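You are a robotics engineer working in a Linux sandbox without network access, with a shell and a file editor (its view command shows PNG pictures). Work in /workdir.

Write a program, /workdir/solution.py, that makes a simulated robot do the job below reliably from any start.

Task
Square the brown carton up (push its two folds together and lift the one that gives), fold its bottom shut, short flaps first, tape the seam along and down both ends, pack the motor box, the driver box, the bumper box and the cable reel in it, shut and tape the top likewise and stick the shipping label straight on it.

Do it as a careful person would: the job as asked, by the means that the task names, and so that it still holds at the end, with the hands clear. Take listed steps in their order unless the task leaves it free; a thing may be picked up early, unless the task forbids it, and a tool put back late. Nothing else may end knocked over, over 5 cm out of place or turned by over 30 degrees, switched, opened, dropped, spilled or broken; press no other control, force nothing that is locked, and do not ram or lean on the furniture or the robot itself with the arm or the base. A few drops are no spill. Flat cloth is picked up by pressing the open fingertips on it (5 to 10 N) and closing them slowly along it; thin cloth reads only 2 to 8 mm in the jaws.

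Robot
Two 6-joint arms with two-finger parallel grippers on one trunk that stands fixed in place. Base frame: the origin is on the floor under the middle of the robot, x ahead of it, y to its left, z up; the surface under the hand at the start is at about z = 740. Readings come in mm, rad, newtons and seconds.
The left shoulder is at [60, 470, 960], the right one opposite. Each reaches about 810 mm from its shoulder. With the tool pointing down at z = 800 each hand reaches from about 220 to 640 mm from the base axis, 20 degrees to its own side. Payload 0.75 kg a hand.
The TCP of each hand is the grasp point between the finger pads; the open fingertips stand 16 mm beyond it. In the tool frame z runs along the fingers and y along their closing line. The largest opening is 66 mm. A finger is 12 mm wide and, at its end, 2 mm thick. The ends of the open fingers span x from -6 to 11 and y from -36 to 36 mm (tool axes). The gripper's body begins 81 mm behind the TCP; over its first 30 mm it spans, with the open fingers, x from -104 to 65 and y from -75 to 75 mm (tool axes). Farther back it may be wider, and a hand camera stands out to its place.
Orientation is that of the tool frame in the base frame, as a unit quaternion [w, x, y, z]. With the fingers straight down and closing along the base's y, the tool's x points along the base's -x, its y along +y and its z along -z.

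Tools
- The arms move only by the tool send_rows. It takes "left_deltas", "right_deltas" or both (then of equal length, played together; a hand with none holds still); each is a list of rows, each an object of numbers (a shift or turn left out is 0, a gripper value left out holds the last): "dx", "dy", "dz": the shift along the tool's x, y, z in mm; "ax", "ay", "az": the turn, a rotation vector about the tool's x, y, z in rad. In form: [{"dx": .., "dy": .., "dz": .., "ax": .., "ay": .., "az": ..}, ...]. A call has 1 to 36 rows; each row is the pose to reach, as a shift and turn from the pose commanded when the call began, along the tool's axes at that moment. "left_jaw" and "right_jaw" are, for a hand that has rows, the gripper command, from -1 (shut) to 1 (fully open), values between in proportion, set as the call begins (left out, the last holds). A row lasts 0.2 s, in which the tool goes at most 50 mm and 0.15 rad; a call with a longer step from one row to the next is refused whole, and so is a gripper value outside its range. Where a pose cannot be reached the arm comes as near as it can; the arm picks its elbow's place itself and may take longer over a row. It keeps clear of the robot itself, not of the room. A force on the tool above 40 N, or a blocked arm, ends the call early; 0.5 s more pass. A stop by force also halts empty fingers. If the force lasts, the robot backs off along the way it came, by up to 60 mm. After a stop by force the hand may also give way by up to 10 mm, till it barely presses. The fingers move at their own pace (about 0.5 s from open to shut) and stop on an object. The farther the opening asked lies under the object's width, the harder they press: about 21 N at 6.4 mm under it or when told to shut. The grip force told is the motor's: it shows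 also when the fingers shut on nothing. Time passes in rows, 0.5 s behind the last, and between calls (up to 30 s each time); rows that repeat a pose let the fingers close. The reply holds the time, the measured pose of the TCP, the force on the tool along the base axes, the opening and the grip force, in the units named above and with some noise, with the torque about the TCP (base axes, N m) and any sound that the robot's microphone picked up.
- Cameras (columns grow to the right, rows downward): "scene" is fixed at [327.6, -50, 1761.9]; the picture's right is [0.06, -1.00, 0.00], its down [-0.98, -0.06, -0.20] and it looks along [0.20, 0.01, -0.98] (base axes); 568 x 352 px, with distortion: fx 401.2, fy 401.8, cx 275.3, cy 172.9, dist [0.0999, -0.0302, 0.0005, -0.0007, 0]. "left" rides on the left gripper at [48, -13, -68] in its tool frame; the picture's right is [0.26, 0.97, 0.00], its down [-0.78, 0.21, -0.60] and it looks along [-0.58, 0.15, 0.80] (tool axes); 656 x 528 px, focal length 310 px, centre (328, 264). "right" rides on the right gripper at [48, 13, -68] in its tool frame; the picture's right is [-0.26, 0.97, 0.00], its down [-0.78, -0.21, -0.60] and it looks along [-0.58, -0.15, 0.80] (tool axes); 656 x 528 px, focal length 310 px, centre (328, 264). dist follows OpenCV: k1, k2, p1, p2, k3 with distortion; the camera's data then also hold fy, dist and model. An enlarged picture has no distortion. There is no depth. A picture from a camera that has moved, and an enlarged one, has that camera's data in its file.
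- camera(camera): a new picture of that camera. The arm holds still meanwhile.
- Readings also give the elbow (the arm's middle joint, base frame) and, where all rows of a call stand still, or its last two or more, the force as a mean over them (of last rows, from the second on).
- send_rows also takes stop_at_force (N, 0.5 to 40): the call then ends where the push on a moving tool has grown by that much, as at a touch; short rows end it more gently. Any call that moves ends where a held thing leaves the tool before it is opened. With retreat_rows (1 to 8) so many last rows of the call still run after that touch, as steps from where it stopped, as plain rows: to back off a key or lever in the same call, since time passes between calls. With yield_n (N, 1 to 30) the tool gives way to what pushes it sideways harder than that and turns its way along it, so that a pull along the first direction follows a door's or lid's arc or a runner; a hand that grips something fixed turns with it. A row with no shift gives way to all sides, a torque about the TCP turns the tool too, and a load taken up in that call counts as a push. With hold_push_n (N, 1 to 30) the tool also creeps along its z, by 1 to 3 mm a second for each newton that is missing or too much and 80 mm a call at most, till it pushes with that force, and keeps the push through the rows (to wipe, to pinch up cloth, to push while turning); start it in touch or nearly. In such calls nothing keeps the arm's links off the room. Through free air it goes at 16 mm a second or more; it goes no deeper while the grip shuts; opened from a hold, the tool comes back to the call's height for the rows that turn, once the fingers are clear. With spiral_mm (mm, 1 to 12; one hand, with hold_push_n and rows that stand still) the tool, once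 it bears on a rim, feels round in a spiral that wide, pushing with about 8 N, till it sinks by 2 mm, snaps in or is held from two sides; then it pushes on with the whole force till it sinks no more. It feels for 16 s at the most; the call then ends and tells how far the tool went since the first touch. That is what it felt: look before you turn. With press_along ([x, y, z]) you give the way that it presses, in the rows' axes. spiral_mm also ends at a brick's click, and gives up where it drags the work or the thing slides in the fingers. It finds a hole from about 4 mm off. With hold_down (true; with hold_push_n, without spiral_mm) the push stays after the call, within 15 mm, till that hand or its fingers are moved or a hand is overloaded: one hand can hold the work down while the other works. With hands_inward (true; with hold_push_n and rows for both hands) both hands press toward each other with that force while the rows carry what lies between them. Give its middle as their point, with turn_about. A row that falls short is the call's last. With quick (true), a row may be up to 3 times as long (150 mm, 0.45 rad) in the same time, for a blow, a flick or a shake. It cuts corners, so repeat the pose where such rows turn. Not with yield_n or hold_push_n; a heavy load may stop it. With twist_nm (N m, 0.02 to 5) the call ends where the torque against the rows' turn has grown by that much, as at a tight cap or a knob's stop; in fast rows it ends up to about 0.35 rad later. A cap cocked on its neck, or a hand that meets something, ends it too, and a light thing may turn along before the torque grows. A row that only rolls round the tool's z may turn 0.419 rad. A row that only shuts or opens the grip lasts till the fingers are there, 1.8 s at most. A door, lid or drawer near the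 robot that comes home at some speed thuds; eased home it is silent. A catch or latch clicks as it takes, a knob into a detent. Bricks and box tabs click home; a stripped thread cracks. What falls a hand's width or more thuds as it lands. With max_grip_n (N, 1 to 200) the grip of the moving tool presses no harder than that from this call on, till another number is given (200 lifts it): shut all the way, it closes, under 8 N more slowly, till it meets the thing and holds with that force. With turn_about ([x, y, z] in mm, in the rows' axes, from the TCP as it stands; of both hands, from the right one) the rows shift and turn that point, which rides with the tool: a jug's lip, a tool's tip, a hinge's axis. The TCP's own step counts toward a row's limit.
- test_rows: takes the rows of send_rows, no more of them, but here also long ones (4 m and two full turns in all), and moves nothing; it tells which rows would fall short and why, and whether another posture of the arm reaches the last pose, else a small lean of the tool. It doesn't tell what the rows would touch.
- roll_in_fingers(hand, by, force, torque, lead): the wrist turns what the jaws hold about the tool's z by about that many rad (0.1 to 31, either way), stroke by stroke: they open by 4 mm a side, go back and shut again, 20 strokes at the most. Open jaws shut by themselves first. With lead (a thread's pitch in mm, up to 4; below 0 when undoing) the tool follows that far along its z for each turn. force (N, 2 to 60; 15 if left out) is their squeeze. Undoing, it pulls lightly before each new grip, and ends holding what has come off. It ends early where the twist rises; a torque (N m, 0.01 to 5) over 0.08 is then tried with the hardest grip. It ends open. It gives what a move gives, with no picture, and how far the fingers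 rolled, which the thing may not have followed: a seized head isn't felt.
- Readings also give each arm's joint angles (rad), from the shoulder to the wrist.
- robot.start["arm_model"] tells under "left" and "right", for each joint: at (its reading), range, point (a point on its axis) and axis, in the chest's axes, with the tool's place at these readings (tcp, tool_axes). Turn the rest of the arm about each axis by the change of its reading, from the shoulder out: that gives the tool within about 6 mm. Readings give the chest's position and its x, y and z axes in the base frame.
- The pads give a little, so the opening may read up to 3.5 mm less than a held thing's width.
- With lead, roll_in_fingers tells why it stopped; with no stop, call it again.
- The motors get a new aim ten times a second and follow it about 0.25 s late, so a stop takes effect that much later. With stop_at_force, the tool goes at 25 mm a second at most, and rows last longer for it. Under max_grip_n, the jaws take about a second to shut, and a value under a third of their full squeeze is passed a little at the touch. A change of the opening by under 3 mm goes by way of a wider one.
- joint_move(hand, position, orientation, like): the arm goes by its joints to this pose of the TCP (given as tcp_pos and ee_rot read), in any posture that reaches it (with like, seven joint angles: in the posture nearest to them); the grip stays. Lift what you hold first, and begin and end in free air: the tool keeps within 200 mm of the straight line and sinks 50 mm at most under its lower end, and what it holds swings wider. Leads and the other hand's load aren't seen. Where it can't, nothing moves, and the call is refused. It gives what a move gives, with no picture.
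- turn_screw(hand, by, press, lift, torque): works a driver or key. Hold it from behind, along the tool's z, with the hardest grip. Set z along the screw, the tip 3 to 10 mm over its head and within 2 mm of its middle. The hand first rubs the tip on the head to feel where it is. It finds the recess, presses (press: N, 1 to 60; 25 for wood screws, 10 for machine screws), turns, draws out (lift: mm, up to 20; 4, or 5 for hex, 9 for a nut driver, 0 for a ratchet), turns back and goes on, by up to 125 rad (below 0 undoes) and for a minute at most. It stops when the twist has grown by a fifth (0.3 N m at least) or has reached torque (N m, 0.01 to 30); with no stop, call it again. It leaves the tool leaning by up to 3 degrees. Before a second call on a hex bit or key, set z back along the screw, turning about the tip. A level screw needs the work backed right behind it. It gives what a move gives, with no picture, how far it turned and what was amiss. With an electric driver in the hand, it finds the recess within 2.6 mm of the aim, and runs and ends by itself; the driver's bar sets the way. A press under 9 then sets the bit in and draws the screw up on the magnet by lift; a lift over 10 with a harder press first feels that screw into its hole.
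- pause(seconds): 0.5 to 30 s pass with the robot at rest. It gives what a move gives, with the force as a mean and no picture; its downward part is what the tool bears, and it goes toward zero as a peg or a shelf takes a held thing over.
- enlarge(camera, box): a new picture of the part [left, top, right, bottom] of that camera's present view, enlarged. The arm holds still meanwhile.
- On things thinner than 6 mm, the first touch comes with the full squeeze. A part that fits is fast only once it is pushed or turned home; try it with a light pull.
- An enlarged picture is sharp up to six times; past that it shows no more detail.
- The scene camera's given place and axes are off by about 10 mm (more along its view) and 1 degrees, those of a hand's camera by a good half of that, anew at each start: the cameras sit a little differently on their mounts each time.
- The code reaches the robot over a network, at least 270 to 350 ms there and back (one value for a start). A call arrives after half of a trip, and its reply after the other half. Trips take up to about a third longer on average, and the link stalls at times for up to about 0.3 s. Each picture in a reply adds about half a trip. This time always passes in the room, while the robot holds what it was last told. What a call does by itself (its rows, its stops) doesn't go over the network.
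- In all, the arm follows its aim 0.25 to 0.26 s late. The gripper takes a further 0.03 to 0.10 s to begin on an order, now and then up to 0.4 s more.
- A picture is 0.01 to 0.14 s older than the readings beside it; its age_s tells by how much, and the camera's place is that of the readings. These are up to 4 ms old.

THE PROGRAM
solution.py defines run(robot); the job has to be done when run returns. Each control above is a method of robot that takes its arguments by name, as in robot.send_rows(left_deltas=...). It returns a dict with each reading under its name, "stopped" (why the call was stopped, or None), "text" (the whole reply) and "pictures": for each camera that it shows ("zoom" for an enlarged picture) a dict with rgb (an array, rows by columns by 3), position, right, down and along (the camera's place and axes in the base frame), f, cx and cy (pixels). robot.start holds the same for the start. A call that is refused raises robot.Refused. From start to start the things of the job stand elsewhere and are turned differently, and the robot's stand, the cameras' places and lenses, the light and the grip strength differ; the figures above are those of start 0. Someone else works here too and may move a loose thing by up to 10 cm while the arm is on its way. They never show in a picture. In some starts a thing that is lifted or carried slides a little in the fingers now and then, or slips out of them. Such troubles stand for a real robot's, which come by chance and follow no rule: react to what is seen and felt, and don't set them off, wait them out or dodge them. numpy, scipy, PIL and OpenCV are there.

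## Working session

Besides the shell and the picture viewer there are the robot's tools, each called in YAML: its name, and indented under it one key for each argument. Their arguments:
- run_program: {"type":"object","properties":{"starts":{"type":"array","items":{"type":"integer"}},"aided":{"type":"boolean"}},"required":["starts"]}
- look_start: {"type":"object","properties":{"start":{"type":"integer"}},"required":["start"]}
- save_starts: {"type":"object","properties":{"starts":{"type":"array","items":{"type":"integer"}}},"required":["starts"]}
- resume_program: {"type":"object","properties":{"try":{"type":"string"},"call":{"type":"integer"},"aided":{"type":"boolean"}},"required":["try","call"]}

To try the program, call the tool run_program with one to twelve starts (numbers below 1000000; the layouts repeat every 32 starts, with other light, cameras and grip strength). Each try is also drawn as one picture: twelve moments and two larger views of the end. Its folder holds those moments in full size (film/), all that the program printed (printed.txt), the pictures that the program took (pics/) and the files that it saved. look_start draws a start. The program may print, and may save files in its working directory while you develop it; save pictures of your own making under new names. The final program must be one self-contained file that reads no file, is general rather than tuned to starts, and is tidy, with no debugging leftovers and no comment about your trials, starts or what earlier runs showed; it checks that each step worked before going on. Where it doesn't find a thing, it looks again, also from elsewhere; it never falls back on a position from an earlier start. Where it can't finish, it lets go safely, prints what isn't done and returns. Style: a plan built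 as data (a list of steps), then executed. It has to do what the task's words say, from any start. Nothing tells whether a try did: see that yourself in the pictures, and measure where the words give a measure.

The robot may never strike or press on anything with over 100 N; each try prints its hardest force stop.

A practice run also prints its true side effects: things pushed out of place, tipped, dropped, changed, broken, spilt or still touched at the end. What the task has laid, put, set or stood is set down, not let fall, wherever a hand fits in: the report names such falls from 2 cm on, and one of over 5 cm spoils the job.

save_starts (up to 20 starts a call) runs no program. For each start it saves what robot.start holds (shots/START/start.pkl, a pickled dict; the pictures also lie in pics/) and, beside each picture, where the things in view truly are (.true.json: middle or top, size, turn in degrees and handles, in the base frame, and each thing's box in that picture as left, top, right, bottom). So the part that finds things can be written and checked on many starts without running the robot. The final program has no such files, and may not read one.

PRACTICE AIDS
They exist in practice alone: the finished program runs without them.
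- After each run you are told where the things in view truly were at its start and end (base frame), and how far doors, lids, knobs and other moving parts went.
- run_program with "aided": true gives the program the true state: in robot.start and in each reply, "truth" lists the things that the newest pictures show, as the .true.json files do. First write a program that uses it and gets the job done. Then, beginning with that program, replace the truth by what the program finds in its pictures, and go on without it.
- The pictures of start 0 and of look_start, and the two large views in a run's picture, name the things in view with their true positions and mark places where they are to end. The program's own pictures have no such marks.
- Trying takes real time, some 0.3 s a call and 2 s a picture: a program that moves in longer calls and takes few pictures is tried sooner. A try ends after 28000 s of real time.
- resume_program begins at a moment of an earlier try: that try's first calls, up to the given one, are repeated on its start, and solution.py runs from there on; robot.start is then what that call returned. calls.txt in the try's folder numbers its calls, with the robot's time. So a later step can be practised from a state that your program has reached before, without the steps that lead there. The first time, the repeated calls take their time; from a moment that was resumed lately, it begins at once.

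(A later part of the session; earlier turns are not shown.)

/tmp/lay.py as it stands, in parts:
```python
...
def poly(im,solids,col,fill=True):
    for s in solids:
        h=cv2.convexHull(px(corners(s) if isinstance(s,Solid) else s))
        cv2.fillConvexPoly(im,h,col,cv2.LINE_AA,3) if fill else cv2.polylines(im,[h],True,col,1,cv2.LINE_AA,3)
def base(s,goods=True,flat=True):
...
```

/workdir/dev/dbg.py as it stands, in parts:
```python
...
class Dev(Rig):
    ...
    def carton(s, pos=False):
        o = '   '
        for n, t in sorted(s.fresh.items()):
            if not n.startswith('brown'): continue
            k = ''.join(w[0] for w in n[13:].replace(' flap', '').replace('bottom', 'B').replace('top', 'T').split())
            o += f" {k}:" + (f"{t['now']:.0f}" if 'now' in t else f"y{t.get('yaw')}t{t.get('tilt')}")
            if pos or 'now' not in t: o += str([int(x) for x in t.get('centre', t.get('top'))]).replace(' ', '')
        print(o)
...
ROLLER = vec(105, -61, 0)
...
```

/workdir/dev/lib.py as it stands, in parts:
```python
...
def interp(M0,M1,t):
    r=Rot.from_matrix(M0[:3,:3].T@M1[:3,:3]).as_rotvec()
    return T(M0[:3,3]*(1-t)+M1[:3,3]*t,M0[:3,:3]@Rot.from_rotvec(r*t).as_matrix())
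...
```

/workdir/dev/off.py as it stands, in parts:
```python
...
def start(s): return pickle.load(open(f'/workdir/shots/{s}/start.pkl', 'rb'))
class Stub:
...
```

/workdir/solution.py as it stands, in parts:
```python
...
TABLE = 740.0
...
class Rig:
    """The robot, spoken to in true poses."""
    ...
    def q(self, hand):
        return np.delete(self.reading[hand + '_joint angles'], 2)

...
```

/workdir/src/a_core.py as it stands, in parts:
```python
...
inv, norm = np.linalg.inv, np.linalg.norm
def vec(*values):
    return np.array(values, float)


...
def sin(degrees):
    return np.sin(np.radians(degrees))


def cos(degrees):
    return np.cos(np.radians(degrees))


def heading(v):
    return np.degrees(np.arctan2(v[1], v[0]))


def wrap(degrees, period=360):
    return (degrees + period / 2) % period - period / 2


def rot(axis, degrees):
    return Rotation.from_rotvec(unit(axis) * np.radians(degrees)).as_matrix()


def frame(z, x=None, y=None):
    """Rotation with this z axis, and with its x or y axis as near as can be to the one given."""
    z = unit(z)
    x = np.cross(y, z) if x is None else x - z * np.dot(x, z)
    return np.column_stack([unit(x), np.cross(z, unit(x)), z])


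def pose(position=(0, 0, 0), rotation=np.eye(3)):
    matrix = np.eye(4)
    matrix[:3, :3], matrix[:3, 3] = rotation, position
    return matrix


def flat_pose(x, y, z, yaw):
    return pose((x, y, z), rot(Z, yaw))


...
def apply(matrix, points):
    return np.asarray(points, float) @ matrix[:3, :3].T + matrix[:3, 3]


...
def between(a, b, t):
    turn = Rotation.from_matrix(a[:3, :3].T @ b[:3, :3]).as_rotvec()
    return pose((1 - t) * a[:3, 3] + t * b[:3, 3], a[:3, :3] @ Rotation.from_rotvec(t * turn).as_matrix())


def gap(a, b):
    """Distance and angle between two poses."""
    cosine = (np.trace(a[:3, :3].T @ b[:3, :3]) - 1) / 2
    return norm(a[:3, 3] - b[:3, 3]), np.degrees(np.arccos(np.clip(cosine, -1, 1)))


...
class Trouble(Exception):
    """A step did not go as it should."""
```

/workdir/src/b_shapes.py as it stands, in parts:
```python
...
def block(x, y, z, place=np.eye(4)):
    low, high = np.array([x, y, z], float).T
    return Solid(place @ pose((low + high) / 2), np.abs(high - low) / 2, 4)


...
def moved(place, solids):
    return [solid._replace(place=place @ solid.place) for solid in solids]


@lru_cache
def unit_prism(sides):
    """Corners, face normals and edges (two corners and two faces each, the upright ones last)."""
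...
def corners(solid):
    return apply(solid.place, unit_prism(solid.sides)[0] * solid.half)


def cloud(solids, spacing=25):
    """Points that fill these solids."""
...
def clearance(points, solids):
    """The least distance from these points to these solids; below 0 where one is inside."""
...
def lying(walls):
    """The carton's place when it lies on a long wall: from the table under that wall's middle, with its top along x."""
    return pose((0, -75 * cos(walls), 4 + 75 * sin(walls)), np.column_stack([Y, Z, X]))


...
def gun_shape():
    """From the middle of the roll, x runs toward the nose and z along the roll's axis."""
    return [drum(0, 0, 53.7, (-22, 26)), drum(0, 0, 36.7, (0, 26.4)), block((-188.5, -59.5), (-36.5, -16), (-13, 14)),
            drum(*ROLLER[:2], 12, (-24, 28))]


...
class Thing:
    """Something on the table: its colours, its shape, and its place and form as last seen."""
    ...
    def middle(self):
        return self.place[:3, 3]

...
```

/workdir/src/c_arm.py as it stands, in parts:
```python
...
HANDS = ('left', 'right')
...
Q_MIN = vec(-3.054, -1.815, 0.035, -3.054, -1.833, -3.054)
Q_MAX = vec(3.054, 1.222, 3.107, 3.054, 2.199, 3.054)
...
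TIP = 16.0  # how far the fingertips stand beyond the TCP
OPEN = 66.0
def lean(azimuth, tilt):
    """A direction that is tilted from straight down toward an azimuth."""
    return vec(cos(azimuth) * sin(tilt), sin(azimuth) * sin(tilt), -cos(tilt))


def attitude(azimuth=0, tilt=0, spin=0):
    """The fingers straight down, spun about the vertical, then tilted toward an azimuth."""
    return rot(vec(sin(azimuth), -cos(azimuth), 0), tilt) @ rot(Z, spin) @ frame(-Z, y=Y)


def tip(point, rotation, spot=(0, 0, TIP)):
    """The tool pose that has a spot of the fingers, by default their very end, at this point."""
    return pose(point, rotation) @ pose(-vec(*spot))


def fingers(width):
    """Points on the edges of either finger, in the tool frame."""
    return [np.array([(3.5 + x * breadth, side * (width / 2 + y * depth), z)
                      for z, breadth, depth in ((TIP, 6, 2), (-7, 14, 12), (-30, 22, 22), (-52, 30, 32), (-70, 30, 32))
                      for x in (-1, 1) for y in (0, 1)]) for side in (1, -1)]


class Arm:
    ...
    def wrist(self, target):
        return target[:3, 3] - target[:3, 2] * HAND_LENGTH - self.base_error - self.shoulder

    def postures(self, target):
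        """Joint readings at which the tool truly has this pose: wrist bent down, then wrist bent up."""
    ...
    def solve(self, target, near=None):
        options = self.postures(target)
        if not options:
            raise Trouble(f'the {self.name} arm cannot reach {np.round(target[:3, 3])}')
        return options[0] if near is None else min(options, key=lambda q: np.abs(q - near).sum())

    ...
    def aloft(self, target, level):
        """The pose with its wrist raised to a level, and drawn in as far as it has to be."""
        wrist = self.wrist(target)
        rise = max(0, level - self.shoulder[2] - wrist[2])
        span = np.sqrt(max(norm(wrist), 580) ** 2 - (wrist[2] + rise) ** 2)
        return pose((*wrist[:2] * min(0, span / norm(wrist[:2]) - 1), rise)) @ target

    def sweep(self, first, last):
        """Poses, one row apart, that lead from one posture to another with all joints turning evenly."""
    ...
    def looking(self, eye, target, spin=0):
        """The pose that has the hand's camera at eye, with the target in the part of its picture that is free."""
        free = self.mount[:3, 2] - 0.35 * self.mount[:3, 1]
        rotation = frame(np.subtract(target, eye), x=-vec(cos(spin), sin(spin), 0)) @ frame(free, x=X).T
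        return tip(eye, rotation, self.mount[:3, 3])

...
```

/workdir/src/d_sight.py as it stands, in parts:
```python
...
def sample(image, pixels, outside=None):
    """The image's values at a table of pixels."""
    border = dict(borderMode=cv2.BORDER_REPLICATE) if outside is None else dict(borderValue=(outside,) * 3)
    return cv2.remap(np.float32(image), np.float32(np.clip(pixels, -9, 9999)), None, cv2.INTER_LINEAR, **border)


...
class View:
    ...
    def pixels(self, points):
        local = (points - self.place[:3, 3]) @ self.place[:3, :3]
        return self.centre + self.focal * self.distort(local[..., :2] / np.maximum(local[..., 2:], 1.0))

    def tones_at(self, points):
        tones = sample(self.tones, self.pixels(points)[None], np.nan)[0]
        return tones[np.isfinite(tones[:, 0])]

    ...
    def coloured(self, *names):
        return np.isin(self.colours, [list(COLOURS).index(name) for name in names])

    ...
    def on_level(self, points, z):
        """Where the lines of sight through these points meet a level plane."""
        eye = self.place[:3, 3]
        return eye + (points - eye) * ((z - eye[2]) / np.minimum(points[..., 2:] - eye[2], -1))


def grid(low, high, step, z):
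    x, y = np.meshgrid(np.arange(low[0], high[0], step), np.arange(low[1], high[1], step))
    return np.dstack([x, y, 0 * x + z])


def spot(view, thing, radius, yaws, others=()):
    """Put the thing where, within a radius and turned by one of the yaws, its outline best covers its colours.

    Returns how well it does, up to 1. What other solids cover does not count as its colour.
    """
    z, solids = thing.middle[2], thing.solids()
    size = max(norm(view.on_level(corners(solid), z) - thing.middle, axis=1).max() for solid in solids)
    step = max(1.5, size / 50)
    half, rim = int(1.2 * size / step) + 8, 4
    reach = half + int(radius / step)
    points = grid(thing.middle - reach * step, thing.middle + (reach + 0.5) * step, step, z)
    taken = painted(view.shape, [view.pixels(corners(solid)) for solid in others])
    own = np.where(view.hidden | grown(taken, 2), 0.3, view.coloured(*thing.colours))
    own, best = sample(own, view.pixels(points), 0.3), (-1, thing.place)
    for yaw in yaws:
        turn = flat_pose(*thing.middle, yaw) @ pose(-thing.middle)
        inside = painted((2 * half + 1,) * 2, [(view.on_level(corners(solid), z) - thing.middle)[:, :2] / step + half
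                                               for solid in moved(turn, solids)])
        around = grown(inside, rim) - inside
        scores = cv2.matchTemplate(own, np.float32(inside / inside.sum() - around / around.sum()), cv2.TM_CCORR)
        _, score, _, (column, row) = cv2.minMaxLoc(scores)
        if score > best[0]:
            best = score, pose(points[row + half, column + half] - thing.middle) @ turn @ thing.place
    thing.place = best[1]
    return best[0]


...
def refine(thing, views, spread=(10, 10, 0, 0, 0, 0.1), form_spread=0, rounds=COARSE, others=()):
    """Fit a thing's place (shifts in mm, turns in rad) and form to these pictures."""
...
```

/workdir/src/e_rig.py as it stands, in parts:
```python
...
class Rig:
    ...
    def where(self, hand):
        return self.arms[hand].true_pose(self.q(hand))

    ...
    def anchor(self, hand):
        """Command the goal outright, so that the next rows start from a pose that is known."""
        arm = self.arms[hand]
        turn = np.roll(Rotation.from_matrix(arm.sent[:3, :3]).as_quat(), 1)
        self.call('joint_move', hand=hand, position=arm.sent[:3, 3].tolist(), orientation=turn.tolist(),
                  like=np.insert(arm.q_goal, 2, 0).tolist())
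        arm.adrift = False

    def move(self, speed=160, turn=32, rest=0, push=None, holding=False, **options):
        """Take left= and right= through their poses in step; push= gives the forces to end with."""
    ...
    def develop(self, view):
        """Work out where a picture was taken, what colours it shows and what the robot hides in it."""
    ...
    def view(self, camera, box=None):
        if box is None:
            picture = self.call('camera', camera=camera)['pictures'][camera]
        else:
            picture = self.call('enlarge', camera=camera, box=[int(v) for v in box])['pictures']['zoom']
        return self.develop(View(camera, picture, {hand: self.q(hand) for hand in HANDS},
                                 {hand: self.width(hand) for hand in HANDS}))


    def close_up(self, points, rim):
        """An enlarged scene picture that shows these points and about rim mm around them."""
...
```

```bash
cd /workdir; cat > tools/sub.py <<'E'
def sub(f,a,b):
    import glob
    f=glob.glob(f'/workdir/src/{f}_*.py')[0] if len(f)==1 else f
    s=open(f).read(); assert s.count(a)==1,(f,a,s.count(a)); open(f,'w').write(s.replace(a,b))
def redef(f,name,text):
    """replace a top-level or method def"""
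    import glob,re
    f=glob.glob(f'/workdir/src/{f}_*.py')[0] if len(f)==1 else f
    L=open(f).read().split('\n'); i=[k for k,l in enumerate(L) if re.match(r'\s*(def|class) '+name+r'\b',l)]; assert len(i)==1,(name,i)
    i=i[0]; ind=len(L[i])-len(L[i].lstrip()); j=i+1
    while j<len(L) and (not L[j].strip() or len(L[j])-len(L[j].lstrip())>ind): j+=1
    while not L[j-1].strip(): j-=1
    if not text.strip():
        while j<len(L) and not L[j].strip(): j+=1
    open(f,'w').write('\n'.join(L[:i]+(text.strip('\n').split('\n') if text.strip() else [])+L[j:]))
E
python3 - <<'E'
exec(open('tools/sub.py').read())
sub('e','HANDS}))\n\n\n','HANDS}))\n\n')
sub('d','def spot(view, thing, radius, yaws, others=()):','def spot(view, thing, radius, yaws, others=(), table=(-np.inf, np.inf)):')
sub('d','What other solids cover does not count as its colour.','What other solids cover, or what lies beyond the table, counts for little.')
sub('d','''    for yaw in yaws:
        turn''','''    ground = view.on_level(points, TABLE)[..., :2]
    own[np.any((ground < table[0]) | (ground > table[1]), 2)] *= 0.3
    for yaw in yaws:
        turn''')
E
cat > src/f_bench.py <<'E'

# ---------------------------------------------------------------- the bench

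PLATFORM = block((-200, 205), (-800, 800), (0, 863))  # the robot's own, with the distance that its arms keep from it
TABLE_TOP = block((0, 1200), (-1200, 1200), (0, TABLE))


def brighter_half(tones):
    return np.median(tones[tones[:, 2] > np.percentile(tones[:, 2], 40)], 0)


class Bench:
    """The table and the things on it as last seen, and the robot that looks and moves among them."""

    def __init__(self, rig):
        self.rig, self.arms = rig, rig.arms
        self.carton = Thing('brown carton', 'brown orange', carton_shape, [2] + [0] * 8, 0, range(-90, 90, 5))
        self.carton.place = self.carton.place @ lying(2)
        self.leaflet = Thing('leaflet', 'white brown orange', leaflet_shape, [120], 0, range(-24, 25, 3))
        self.feeder = Thing('label feeder', 'white dark', feeder_shape, (), 75.5, range(-60, 61, 6))
        self.gun = Thing('tape gun', 'red orange', gun_shape, (), 29, range(-180, 180, 6))
        self.label = Thing('shipping label', 'white dark', label_shape)
        self.goods = {good.name: good for good in (Thing('bumper box', 'blue', box_shape, (66, 46, 32), 16),
                                                   Thing('driver box', 'pink', box_shape, (72, 48, 22), 11),
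                                                   Thing('motor box', 'white', box_shape, (52, 48, 38), 19),
                                                   Thing('cable reel', 'white green', reel_shape, (54, 54, 34), 17, [0]))}
        self.things = []  # those that stand on the table
        self.table = None  # its lowest and its highest x and y
        self.spots = {}  # where the carton is to be for each kind of work

    def solids(self, *left_out):
        left_out += tuple(arm.thing for arm in self.arms.values())
        return [solid for thing in self.things if thing not in left_out for solid in thing.solids()]

    def footing(self, points):
        """How far these points are inside the table's edges."""
        return min(np.min(points[..., :2] - self.table[0]), np.min(self.table[1] - points[..., :2]))

    def ease(self, hand, targets, width, solids):
        """The least room, in mm, that an arm has at these poses."""
        arm = self.arms[hand]
        margin = min(map(arm.margin, targets))
        return margin if margin < 0 else min(margin, clearance(arm.swept(targets, width), [*solids, PLATFORM]))

    def route(self, hand, target, solids):
        """A way to the target that rises as far as it must to clear the solids."""
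        arm = self.arms[hand]
        for level in range(900, 1400, 35):
            ends = arm.solve(arm.aloft(arm.goal, level), arm.q_goal), arm.solve(arm.aloft(target, level))
            poses = arm.sweep(*np.clip(ends, Q_MIN + 0.03, Q_MAX - 0.03))
            if clearance(arm.swept(poses, OPEN), solids) > 25:
                break
        return poses + [target]

    def go(self, **options):
        """Take left= and right= through free air to their poses."""
        hands = [hand for hand in HANDS if hand in options]
        solids = [PLATFORM, TABLE_TOP, *self.solids()]
        solids += [solid for hand, arm in self.arms.items() if hand not in hands for solid in arm.solids(arm.q_goal)]
        options.update({hand: self.route(hand, options[hand], solids) for hand in hands})
        self.rig.move(speed=200, turn=35, **options)
        for hand in hands:
            if self.arms[hand].adrift or gap(self.rig.where(hand), self.arms[hand].goal)[0] > 14:
                self.rig.anchor(hand)

    def park(self, *hands):
        self.go(**{hand: pose((250, 580 * self.arms[hand].side, 1080), attitude()) for hand in hands or HANDS})

    def find_table(self, view):
        self.rig.table_tones['scene'] = brighter_half(view.tones_at(grid((330, -560), (720, 300), 8, TABLE).reshape(-1, 3)))
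        points = grid((150, -950), (1000, 950), 5, TABLE)
        bare = np.uint8(sample(self.rig.develop(view).coloured('table'), view.pixels(points), 0) > 0.5)
        bare = points[cv2.erode(bare, np.ones((11, 11), np.uint8)) > 0]
        self.table = bare.min(0)[:2] - 25, bare.max(0)[:2] + 25
        return bare

    def close_up(self, thing, rim=70):
        return self.rig.close_up(np.vstack([corners(solid) for solid in thing.solids()]), rim)

    def recognise(self, thing, view, radius, states=None):
        """Give the thing the likeliest of these states (place, form), fitted to the picture. Tells how sure that is."""
        others, fits = self.solids(thing), []
        for thing.place, thing.form in states or [(thing.place, thing.form)]:
            cover = spot(view, thing, radius, thing.yaws, others, self.table)
            bend = 3 * (thing is self.carton and thing.form[0] > 10)
            fits.append((refine(thing, [view], form_spread=bend, others=others) * (cover > 0.3), thing.place, thing.form))
        support, thing.place, thing.form = max(fits, key=lambda fit: fit[0])
        return support

    def glances(self, thing):
        """Pictures to seek a thing in: of its last place, of the whole table with the arms away, and from either hand."""
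        yield self.close_up(thing), 130
        self.park()
        spot(self.rig.view('scene'), thing, 800, thing.yaws, self.solids(thing), self.table)
        yield self.close_up(thing), 800
        for hand, arm in self.arms.items():
            self.go(**{hand: arm.looking((400, 300 * arm.side, 1150), (450, 100 * arm.side, TABLE))})
            view = self.rig.view(hand)
            self.park(hand)
            yield view, 800

    def find(self, thing, states=None):
        """Bring a thing's place up to date. Returns the picture that it was found in."""
        states = states or [(thing.place, thing.form)]
        thing.place, thing.form = states[0]
        for view, radius in self.glances(thing):
            if self.recognise(thing, view, radius, states) > 0.5:
                return view
            thing.place, thing.form = states[0]
        raise Trouble(f'the {thing.name} is nowhere to be seen')

    def confirm(self, thing, hand):
        """Make sure with the hand's own camera that a thing is still where the hand is about to reach."""
        place = thing.place
        if self.recognise(thing, self.rig.view(hand), 130) < 0.4 or norm(thing.middle - place[:3, 3]) > 15:
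            thing.place = place
            raise Trouble(f'the {thing.name} is not where it was')

E
cat > src/g_poses.py <<'E'

# ---------------------------------------------------------------- where the hands go on the carton

def flat_frame(carton):
    """On the table under the long wall that the carton lies on; its folds are at y = 110 and y = -260."""
    return carton.place @ inv(lying(carton.form[0]))


def top_frame(place):
    """Between the upper hinges of the long walls of a carton in this place; x runs away from the left arm."""
    return flat_pose(*place[:2, 3], place[2, 3] + 48, wrap(heading(place[:, 0]) + 60, 180) - 60)


def standing(spot, end):
    """The place of a carton that stands on a spot with its top (1) or its bottom (-1) up."""
    return spot @ pose((0, 0, 50 if end > 0 else 124), np.diag([-1, -end, end]))


def pressing(arm, point):
    """Shut fingers on a point, leaning as far as the arm's reach asks."""
    way = (point - arm.shoulder)[:2]
    return tip(point, attitude(heading(way), np.interp(norm(way), (480, 740), (0, 52)), heading(way)))


def dragging(arms, flat, height):
    return dict(left=pressing(arms['left'], apply(flat, (-60, 70, 11 + height))),
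                right=pressing(arms['right'], apply(flat, (0, -190, 12 + height))))


def pinning(x, z):
    """Shut fingers over the lower long flap, which stands out from under the upper layer by 4 mm."""
    return tip((x, 55, z), attitude(0, 45, -90), (4, -1, TIP))


def lifting(y, z):
    """The lower one of the open fingers, as a ramp for the free fold."""
    return tip((-25, y, z), attitude(90, 25), (0, -OPEN / 2, TIP))


def swinging(walls):
    """The lifting finger with the walls at this angle: under the fold at first, later behind the wall."""
    if walls < 65:
        return lifting(-107 - 150 * cos(walls), max(0, 150 * sin(walls) - 6))
    below = np.interp(walls, (85, 115), (14, 29))
    radius = 150 - (below - 4 - 4 * cos(walls)) / sin(walls)
    return lifting(-110 - radius * cos(walls) - 4 * sin(walls), 8 + 150 * sin(walls) - below)


def pivoting(axle, out=0):
    """A corner of either hand's shut fingers on the end walls, where the axle's x passes through them."""
    return dict(left=axle @ tip(-(114 + out) * X, rot(X, 27) @ attitude(0, 42) @ rot(Z, -15), (-2, 0, TIP)),
                right=axle @ tip((114 + out) * X, rot(X, 27) @ attitude(180, 42) @ rot(Z, 15), (9, 0, TIP)))


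def roofing(end, angle, up=0):
    """Shut fingers slanting over the edge of a short flap, so that they fold it by pressing down."""
    slant = np.interp(angle, (45, 110), (30, 0))
    face = max(angle, 24 + slant)
    inward, height = 76 * sin(angle) - 22 * sin(face) - 3 * cos(face), 76 * cos(angle) - 22 * cos(face) + 3 * sin(face)
    return tip((end * (112 - inward), 18, height - 4 + up), rot(X, 16) @ rot(Y, -end * slant) @ attitude(spin=90))


def creasing(end, width, z):
    """The fingers astride an end wall and its folded flap."""
    return tip((end * (114 - width / 2), 18, z - 4), rot(X, 16) @ attitude(spin=90))


def folding(top, angle, out=0, up=0):
    """Either hand's shut fingers behind its long flap."""
    y, z = 77 + out - 60 * sin(angle) + 7 * cos(angle), up + 60 * cos(angle) + 4 * sin(angle)
    return dict(left=top @ tip((-40, y, z), attitude(-10, 38)), right=top @ tip((-40, -y, z), attitude(125, 50, 125)))


SEAM_HOLD = tip((-75, 0, 4), attitude(0, 38))
FLAP_HOLD = tip((-30, 56, 2), attitude(-60, 47, -60))


def gun_grip(droop):
    """The tool's pose in the gun's frame. Once it is lifted, the gun droops in the fingers."""
    return pose((-76, -26, -2), attitude(0, 25 + droop, 180))


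def taping(x, z, pitch, y=0):
    """The gun's place with its roller at this point; with a pitch of 0 it points straight down."""
    return pose((x, y, z), rot(Y, pitch) @ np.column_stack([-Z, X, -Y])) @ pose(-ROLLER)


def good_grip(good, tilt, depth):
    """The tool's pose in the frame of one of the goods, with the fingertips that far below its top."""
    return tip(good.form[2] / 2 * Z, attitude(0, tilt), (3.5, 0, TIP - depth / cos(tilt)))


def slot(y, z):
    """A place in the carton, between its short flaps; x runs toward the nearer long wall."""
    return flat_pose(0, y, z - 94, 90 * np.sign(y))


# ---------------------------------------------------------------- where the carton goes on the table

Needs = namedtuple('Needs', 'poses points feet')  # (hand, pose, width) to reach; points to be free; points to be on the table


def listed(*pairs):
    return [(hand, target, 0) for pair in pairs for hand, target in pair.items()]


def needs_to_square(bench, spot):
    ways = [between(flat_frame(bench.carton), spot, t) for t in (0.35, 0.7, 1)]
    poses = [('left', spot @ pinning(x, z), 0) for x, z in ((-114, 4), (-138, 0))]
    poses += [('right', spot @ target, OPEN) for target in (lifting(-275, 0), swinging(137))]
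    poses += listed(dragging(bench.arms, spot, 0), pivoting(spot @ flat_pose(-38, 0, 93, -90), 15))
    solids = [block((-124, 124), (-260, 110), (0, 12), way) for way in ways]
    solids += [block((-120, 120), (0, 150), (-4, 0), spot @ pose((0, 110, 4), rot(X, 43)))]
    return Needs(poses, cloud(solids), apply(spot, [(-138, 55, 0), (-25, -275, 0), (-60, -110, 0)]))


def needs_to_turn(spot):
    poses = listed(*(pivoting(spot @ pose((0, y, z)), 15) for y, z in ((14, 88), (-60, 180))))
    solids = [block((-120, 120), (-140, 90), (0, 170), spot)]
    return Needs(poses, cloud(solids), corners(block((-90, 90), (-50, 50), (0, 0), spot)))


def needs_to_shut(bench, spot):
    needs = needs_to_turn(spot)
    for top in (top_frame(standing(spot, end)) for end in (-1, 1)):
        guns = [top @ taping(*place) for place in ((136, -45, 24), (-134, -48, -62), (-175, -40, -25))]
        needs.poses.extend([('left', top @ hold, 44) for hold in (SEAM_HOLD, FLAP_HOLD)]
                           + [('right', top @ roofing(end, 0, 20), 0) for end in (-1, 1)]
                           + [('right', top @ creasing(end, 60, -33), 60) for end in (-1, 1)]
                           + [('right', gun @ gun_grip(27), 22) for gun in guns]
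                           + listed(folding(top, 0, 20), folding(top, 90)))
    return needs._replace(points=np.vstack([needs.points, *(cloud(moved(gun, gun_shape())) for gun in guns)]))


def needs_to_pack(bench, spot):
    needs, top = needs_to_turn(spot), top_frame(standing(spot, 1))
    needs.poses.extend(('left', top @ slot(y, z) @ pose(rotation=attitude(0, 25)), 56) for y in (-35, 40) for z in (50, 230))
    return needs


WORK = dict(square=(needs_to_square, (450, -140, -20)), shut=(needs_to_shut, (420, -140, -42)),
            pack=(needs_to_pack, (390, -20, -60)))  # what each kind of work needs, and where the arms do it best


def margins(bench, needs):
    """The room, in mm, that is left for each of these needs among the things that stay where they are."""
    hands = [bench.arms[hand].swept([target], width) for hand, target, width in needs.poses]
    points = np.vstack([needs.points, *hands])
    return vec(*(clearance(points, thing.solids()) - 8 for thing in (bench.feeder, bench.leaflet, bench.gun)),
               clearance(np.vstack(hands), [PLATFORM]), bench.footing(needs.feet) - 5,
               *(bench.arms[hand].margin(target) for hand, target, _ in needs.poses))


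def best_spot(bench, needs, start):
    """Shift and turn a spot on the table for as long as that gives the work more room."""
    @lru_cache(None)
    def strain(x, y, turn):
        room = margins(bench, needs(bench, flat_pose(start[0] + x, start[1] + y, TABLE, start[2] + turn / 3)))
        return np.exp(-room / 8).sum() + norm((x, y, turn)) / 300

    shift = np.zeros(3)
    for step in (24, 12, 6):
        last = None
        while not np.array_equal(shift, last):
            last = shift
            shift = min(last + step * np.array(list(itertools.product((0, -1, 1), repeat=3))), key=lambda s: strain(*s))
    return flat_pose(start[0] + shift[0], start[1] + shift[1], TABLE, start[2] + shift[2] / 3)

E
python3 - <<'E'
exec(open('tools/sub.py').read())
redef('c','points','''
    def swept(self, targets, width):
        """Points all over the hand, and what it holds, at these poses."""
        held = [cloud(moved(inv(self.grip), self.thing.shape(*self.thing.form)))] if self.thing else []
        points = np.vstack([self.body_points, *fingers(width), *held])
        return np.vstack([apply(target, points) for target in targets])
''')
sub('c','def fingers(width):','@lru_cache\ndef fingers(width):')
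E
cat >> dev/lay.py <<'E'
GUNFIX={8:(547,-396,3),28:(535,-530,5)}
def bench_of(s):
    l=L[s]; b=Bench(Rig(Stub(start(s)))); t=l['table']; b.table=vec(t[0],t[2]-1200),vec(1000,t[2])
    b.leaflet.place=flat_pose(*l['leaflet'][:2],740,l['leaflet'][2]); b.leaflet.form[0]=270
    b.gun.place=flat_pose(*l['gun'][:2],769,l['gun'][2]); b.feeder.place=flat_pose(*l['label'][:2],815.5,l['label'][2])
    b.carton.place=flat_pose(*l['flat'][:2],740,l['flat'][2])@lying(2)
    for n,g in l['goods'].items(): b.goods[n].place=flat_pose(*g[:2],b.goods[n].middle[2],g[2])
    b.things=[b.carton,b.leaflet,b.feeder,b.gun,*b.goods.values()]; return b
for s,g in GUNFIX.items(): L[s]['gun']=g
E
cat > /tmp/sp.py <<'E'
__name__='x'; exec(open('/workdir/dev/lay.py').read())
print(abs(attitude(0,45,-90)-frame(lean(0,45),x=Y)).max(), frame(lean(0,45),x=Y)[2,1], abs(attitude(90,25)-frame(lean(90,25),x=-X)).max(), abs(attitude(0,25,180)-frame(lean(0,25),y=-Y)).max())
b=bench_of(10)
for k,(n,st) in WORK.items():
    N=n(b,flat_pose(*st[:2],TABLE,st[2])); m=margins(b,N); print(k,np.int32(m[:5]))
    for (h,p,w),v in zip(N.poses,m[5:]):
        if v<20: q=b.arms[h].postures(p); print('  ',h,np.int32(p[:3,3]),int(v),np.round(q[0],2).tolist() if q else None,int(norm(b.arms[h].wrist(p))))
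E
python3 /tmp/sp.py
```

```text
2.220446049250313e-16 0.7071067811865475 1.1102230246251565e-16 1.2246467991473532e-16
square [ 10 109  23 -23  45]
shut [88 82 81 -5 32]
   left [437 -66 924] 17 [0.77, 0.89, 0.83, 0.79, 1.07, -1.28] 576
pack [ 75 173 128   2  14]
   left [359 -37 794] -2 [0.9, 1.17, 0.55, 0.43, 1.5, -1.77] 596
   left [359 -37 974] -33 None 627
   left [424   0 794] 4 [1.05, 1.12, 0.66, -0.44, 1.38, 1.67] 589
   left [424   0 974] -26 None 620
```

```bash
cd /workdir; python3 - <<'E'
exec(open('tools/sub.py').read())
redef('g','slot','''
def slot(y, z, up=0):
    """A place in the carton between its short flaps, or on the way down to it; x runs toward the nearer long wall."""
    inward, slant = np.interp(up, (90, 140), (0, 20)), np.interp(z + up, (60, 200), (2, 14))
    return pose((0, y - inward * np.sign(y), z + up - 94), rot(Y, -slant) @ rot(Z, 90 * np.sign(y)))
''')
sub('g',"top @ slot(y, z) @ pose(rotation=attitude(0, 25)), 56) for y in (-35, 40) for z in (50, 230))","top @ slot(y, 30, up) @ pose(20 * Z, attitude(0, 25)), 56)\n                       for y in (-35, 40) for up in (30, 175))")
E
cat > /tmp/sp.py <<'E'
__name__='x'; exec(open('/workdir/dev/lay.py').read())
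I=[]; SP={}
for s in range(int(sys.argv[1]),32,2):
    b=bench_of(s); im=base(s,flat=False); o=f'{s:2}'; t0=time.time()
    for (k,(n,st)),col in zip(WORK.items(),((190,140,90),(0,160,0),(200,0,200))):
        S=b.spots[k]=best_spot(b,n,st); m=margins(b,n(b,S)); o+=' | %3d %4d %3d '%(*S[:2,3],heading(S[:,0]))+' '.join('%s%d'%(c,v) for c,v in zip('flgpt',m) if v<12)+(' r%d#%d'%(m[5:].min(),m[5:].argmin()) if m[5:].min()<12 else '')
        poly(im,[block((-124,124),(-260,110),(0,1),S) if k=='square' else block((-114,114),(-79,79),(0,1),S)],col,False)
    print(o); SP[s]=(b.spots,im)
print(time.time()-t0); pickle.dump(SP,open(f'/tmp/sp{sys.argv[1]}.pkl','wb'))
E
python3 /tmp/sp.py 0 >/tmp/o0 & python3 /tmp/sp.py 1 > /tmp/o1; wait; sort -n /tmp/o0 /tmp/o1
```

```text
 0 | 504 -146 -24  | 444 -110 -42 p-5 | 444   64 -56 
 1 | 480 -116 -31  r11#2 | 420 -134 -40 p-5 | 414   40 -59 
 2 | 474 -200 -24 f-8 p3 | 420 -134 -40 p-5 | 366   -2 -72 p8
2.367950916290283
2.482889413833618
 3 | 510 -116 -15 f5 g6 p10 | 414 -134 -42 p-5 | 402   22 -62 
 4 | 504 -146 -24  | 444 -110 -42 p-5 t8 | 444   58 -56 
 5 | 474 -176 -22 f5 l3 p0 | 414 -134 -42 p-5 | 378   10 -70 
 6 | 474 -200 -24 f5 p3 | 414 -134 -42 p-5 | 378   10 -70 f-5
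 7 | 480 -116 -31  r11#2 | 408 -134 -43 p-5 | 414   40 -59 
 8 | 468 -122 -29 f0 g1 p3 | 420 -128 -40 p-5 | 402   28 -64 
 9 | 516 -152 -15 f11 | 420 -134 -40 p-5 | 402   28 -64 
10 | 492 -146 -24 f5 p8 | 420 -134 -40 p-5 | 408   34 -62 
11 | 486 -110 -18 f7 g7 p4 | 420 -134 -40 p-5 | 408   34 -62 
12 | 498 -158 -26  | 420 -134 -40 p-5 | 414   40 -59 
13 | 522 -104 -15  | 444 -110 -42 p-5 | 444   64 -56 
14 | 474 -194 -26 f8 p4 | 420 -134 -40 p-5 | 396   28 -66 
15 | 516 -146 -15  | 420 -134 -40 p-5 | 384   10 -68 
16 | 492 -146 -24 p8 | 420 -134 -40 p-5 | 420   40 -58 
17 | 480  -20 -22 p4 | 414 -128 -42 p-5 | 414   40 -59 
18 | 504 -146 -24 f10 l-7 | 402 -128 -46 p-5 | 402   28 -64 
19 | 516 -134 -19 g-13 | 420 -110 -40 p-5 | 414   40 -59 
20 | 474 -164 -24 l3 g-13 p3 | 414 -134 -42 p-5 | 414   40 -59 
21 | 504 -146 -24 f10 | 420 -134 -40 p-5 | 414   40 -59 
22 | 510 -134 -22 g-13 | 420 -122 -40 p-5 | 414   40 -59 
23 | 510 -122 -19  | 420 -134 -40 p-5 | 414   40 -59 
24 | 474 -194 -26 f8 p4 | 420 -134 -40 p-5 | 396   28 -66 
25 | 516 -134 -13 f6 | 420 -134 -40 p-5 | 402   28 -64 
26 | 480 -110 -31  r10#2 | 420 -134 -40 p-5 | 414   40 -59 
27 | 474 -164 -24 l10 g-13 p3 | 420 -134 -40 p-5 | 402   28 -62 
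28 | 492 -170 -26  | 420 -134 -40 p-5 | 408   34 -62 
29 | 492  -80 -28  | 420 -134 -40 p-5 | 414   40 -59 
30 | 492 -176 -26 f10 | 420 -134 -40 p-5 | 384   10 -68 
31 | 474 -200 -26 f0 g9 p4 | 420 -134 -40 p-5 | 378   10 -70 
```

```bash
cd /workdir; cat > /tmp/pv.py <<'E'
__name__='x'; exec(open('/workdir/dev/lay.py').read())
b=bench_of(10)
def piv(h,t,be,sp):
    s=b.arms[h].side; return tip(-s*114*X,rot(X,be)@attitude(90-90*s,t)@rot(Z,sp),(-2 if s>0 else 9,0,16))
A=[flat_pose(492,-146,TABLE,-24)@flat_pose(-38,0,93,-90),flat_pose(474,-200,TABLE,-26)@flat_pose(-38,0,190,-90),flat_pose(516,-146,TABLE,-15)@flat_pose(-38,0,190,-90)]
B=[flat_pose(420,-134,TABLE,-40)@pose((0,y,z)) for y,z in((-70,190),(14,162),(-14,86),(0,60))]+[flat_pose(*p[:2],TABLE,p[2])@pose((0,y,z)) for p in((414,40,-59),(378,10,-70),(444,64,-56)) for y,z in((-70,130),(14,88))]
for h in HANDS:
  for t in (38,42):
    for be in (12,20,27):
      for sp in (-15,15):
        P=piv(h,t,be,sp); a=b.arms[h]; pts=apply(P,a.body_points); 
        path=[between(A[1],B[0],u)@P for u in np.linspace(0,1,12)]
        print(h[0],t,be,sp,'low %d'%pts[:,2].min(),'wall %d'%clearance(pts,[block((-114,114),(-140,140),(-100,127))]),'plat %d'%clearance(a.swept([m@P for m in B],0),[PLATFORM]),np.int32([a.margin(m@P) for m in A+B]),int(min(map(a.margin,path))))
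E
python3 /tmp/pv.py | tr -s ' '
```

```text
l 38 12 -15 low 20 wall 9 plat 3 [ 4 -37 4 42 64 56 50 8 -7 -3 -5 6 -8] -37
l 38 12 15 low 19 wall -1 plat 0 [ 3 -38 3 42 63 56 49 8 -7 -3 -5 6 -8] -38
l 38 20 -15 low 13 wall 4 plat -3 [ 26 -14 26 29 75 62 58 22 7 9 0 20 5] -14
l 38 20 15 low 16 wall -7 plat -5 [ 25 -15 25 30 75 62 58 22 7 9 0 20 5] -15
l 38 27 -15 low 7 wall -2 plat -7 [44 4 44 19 76 54 51 35 21 22 12 33 19] 4
l 38 27 15 low 7 wall -15 plat -11 [43 3 43 19 76 54 51 35 21 22 12 33 19] 3
l 42 12 -15 low 14 wall 10 plat -3 [ 5 -34 9 54 56 51 45 5 -19 -7 4 3 -20] -34
l 42 12 15 low 12 wall 5 plat -4 [ 4 -35 8 54 56 51 45 5 -20 -7 -16 3 -17] -35
l 42 20 -15 low 7 wall 5 plat -6 [ 26 -13 29 42 68 64 59 20 13 8 -19 18 12] -13
l 42 20 15 low 10 wall -5 plat -7 [ 25 -14 28 42 68 64 58 20 13 8 -20 18 12] -14
l 42 27 -15 low 1 wall 1 plat -8 [41 5 47 32 78 57 53 33 25 22 19 31 24] 5
l 42 27 15 low 1 wall -8 plat -17 [40 4 46 32 78 58 54 33 25 21 19 31 24] 4
r 38 12 -15 low 6 wall 3 plat 99 [14 33 48 76 18 48 35 85 44 59 64 73 -6] 33
r 38 12 15 low 1 wall 8 plat 95 [13 32 47 77 22 50 37 84 48 58 64 75 -1] 32
r 38 20 -15 low 7 wall 3 plat 88 [ 8 16 32 90 37 56 43 72 56 46 51 82 16] 16
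r 38 20 15 low -6 wall 8 plat 84 [ 8 15 31 91 41 57 44 71 58 46 51 82 20] 15
r 38 27 -15 low 4 wall 3 plat 81 [ 3 1 19 101 54 61 48 62 63 38 42 72 34] 1
r 38 27 15 low -13 wall 8 plat 76 [ -2 0 18 101 57 62 49 61 64 37 42 71 37] 0
r 42 12 -15 low -4 wall 10 plat 99 [22 33 49 67 12 41 27 89 42 63 68 69 -8] 33
r 42 12 15 low -8 wall 15 plat 94 [22 32 48 68 16 43 29 88 44 62 68 71 -4] 32
r 42 20 -15 low -3 wall 10 plat 89 [19 18 35 80 30 49 35 77 51 53 57 78 12] 18
r 42 20 15 low -16 wall 15 plat 84 [20 17 34 81 34 50 37 76 53 52 57 79 16] 17
r 42 27 -15 low -2 wall 10 plat 83 [24 6 24 90 45 53 40 69 58 46 50 78 29] 6
r 42 27 15 low -23 wall 15 plat 78 [20 4 23 91 48 54 41 68 59 46 49 78 32] 4
```

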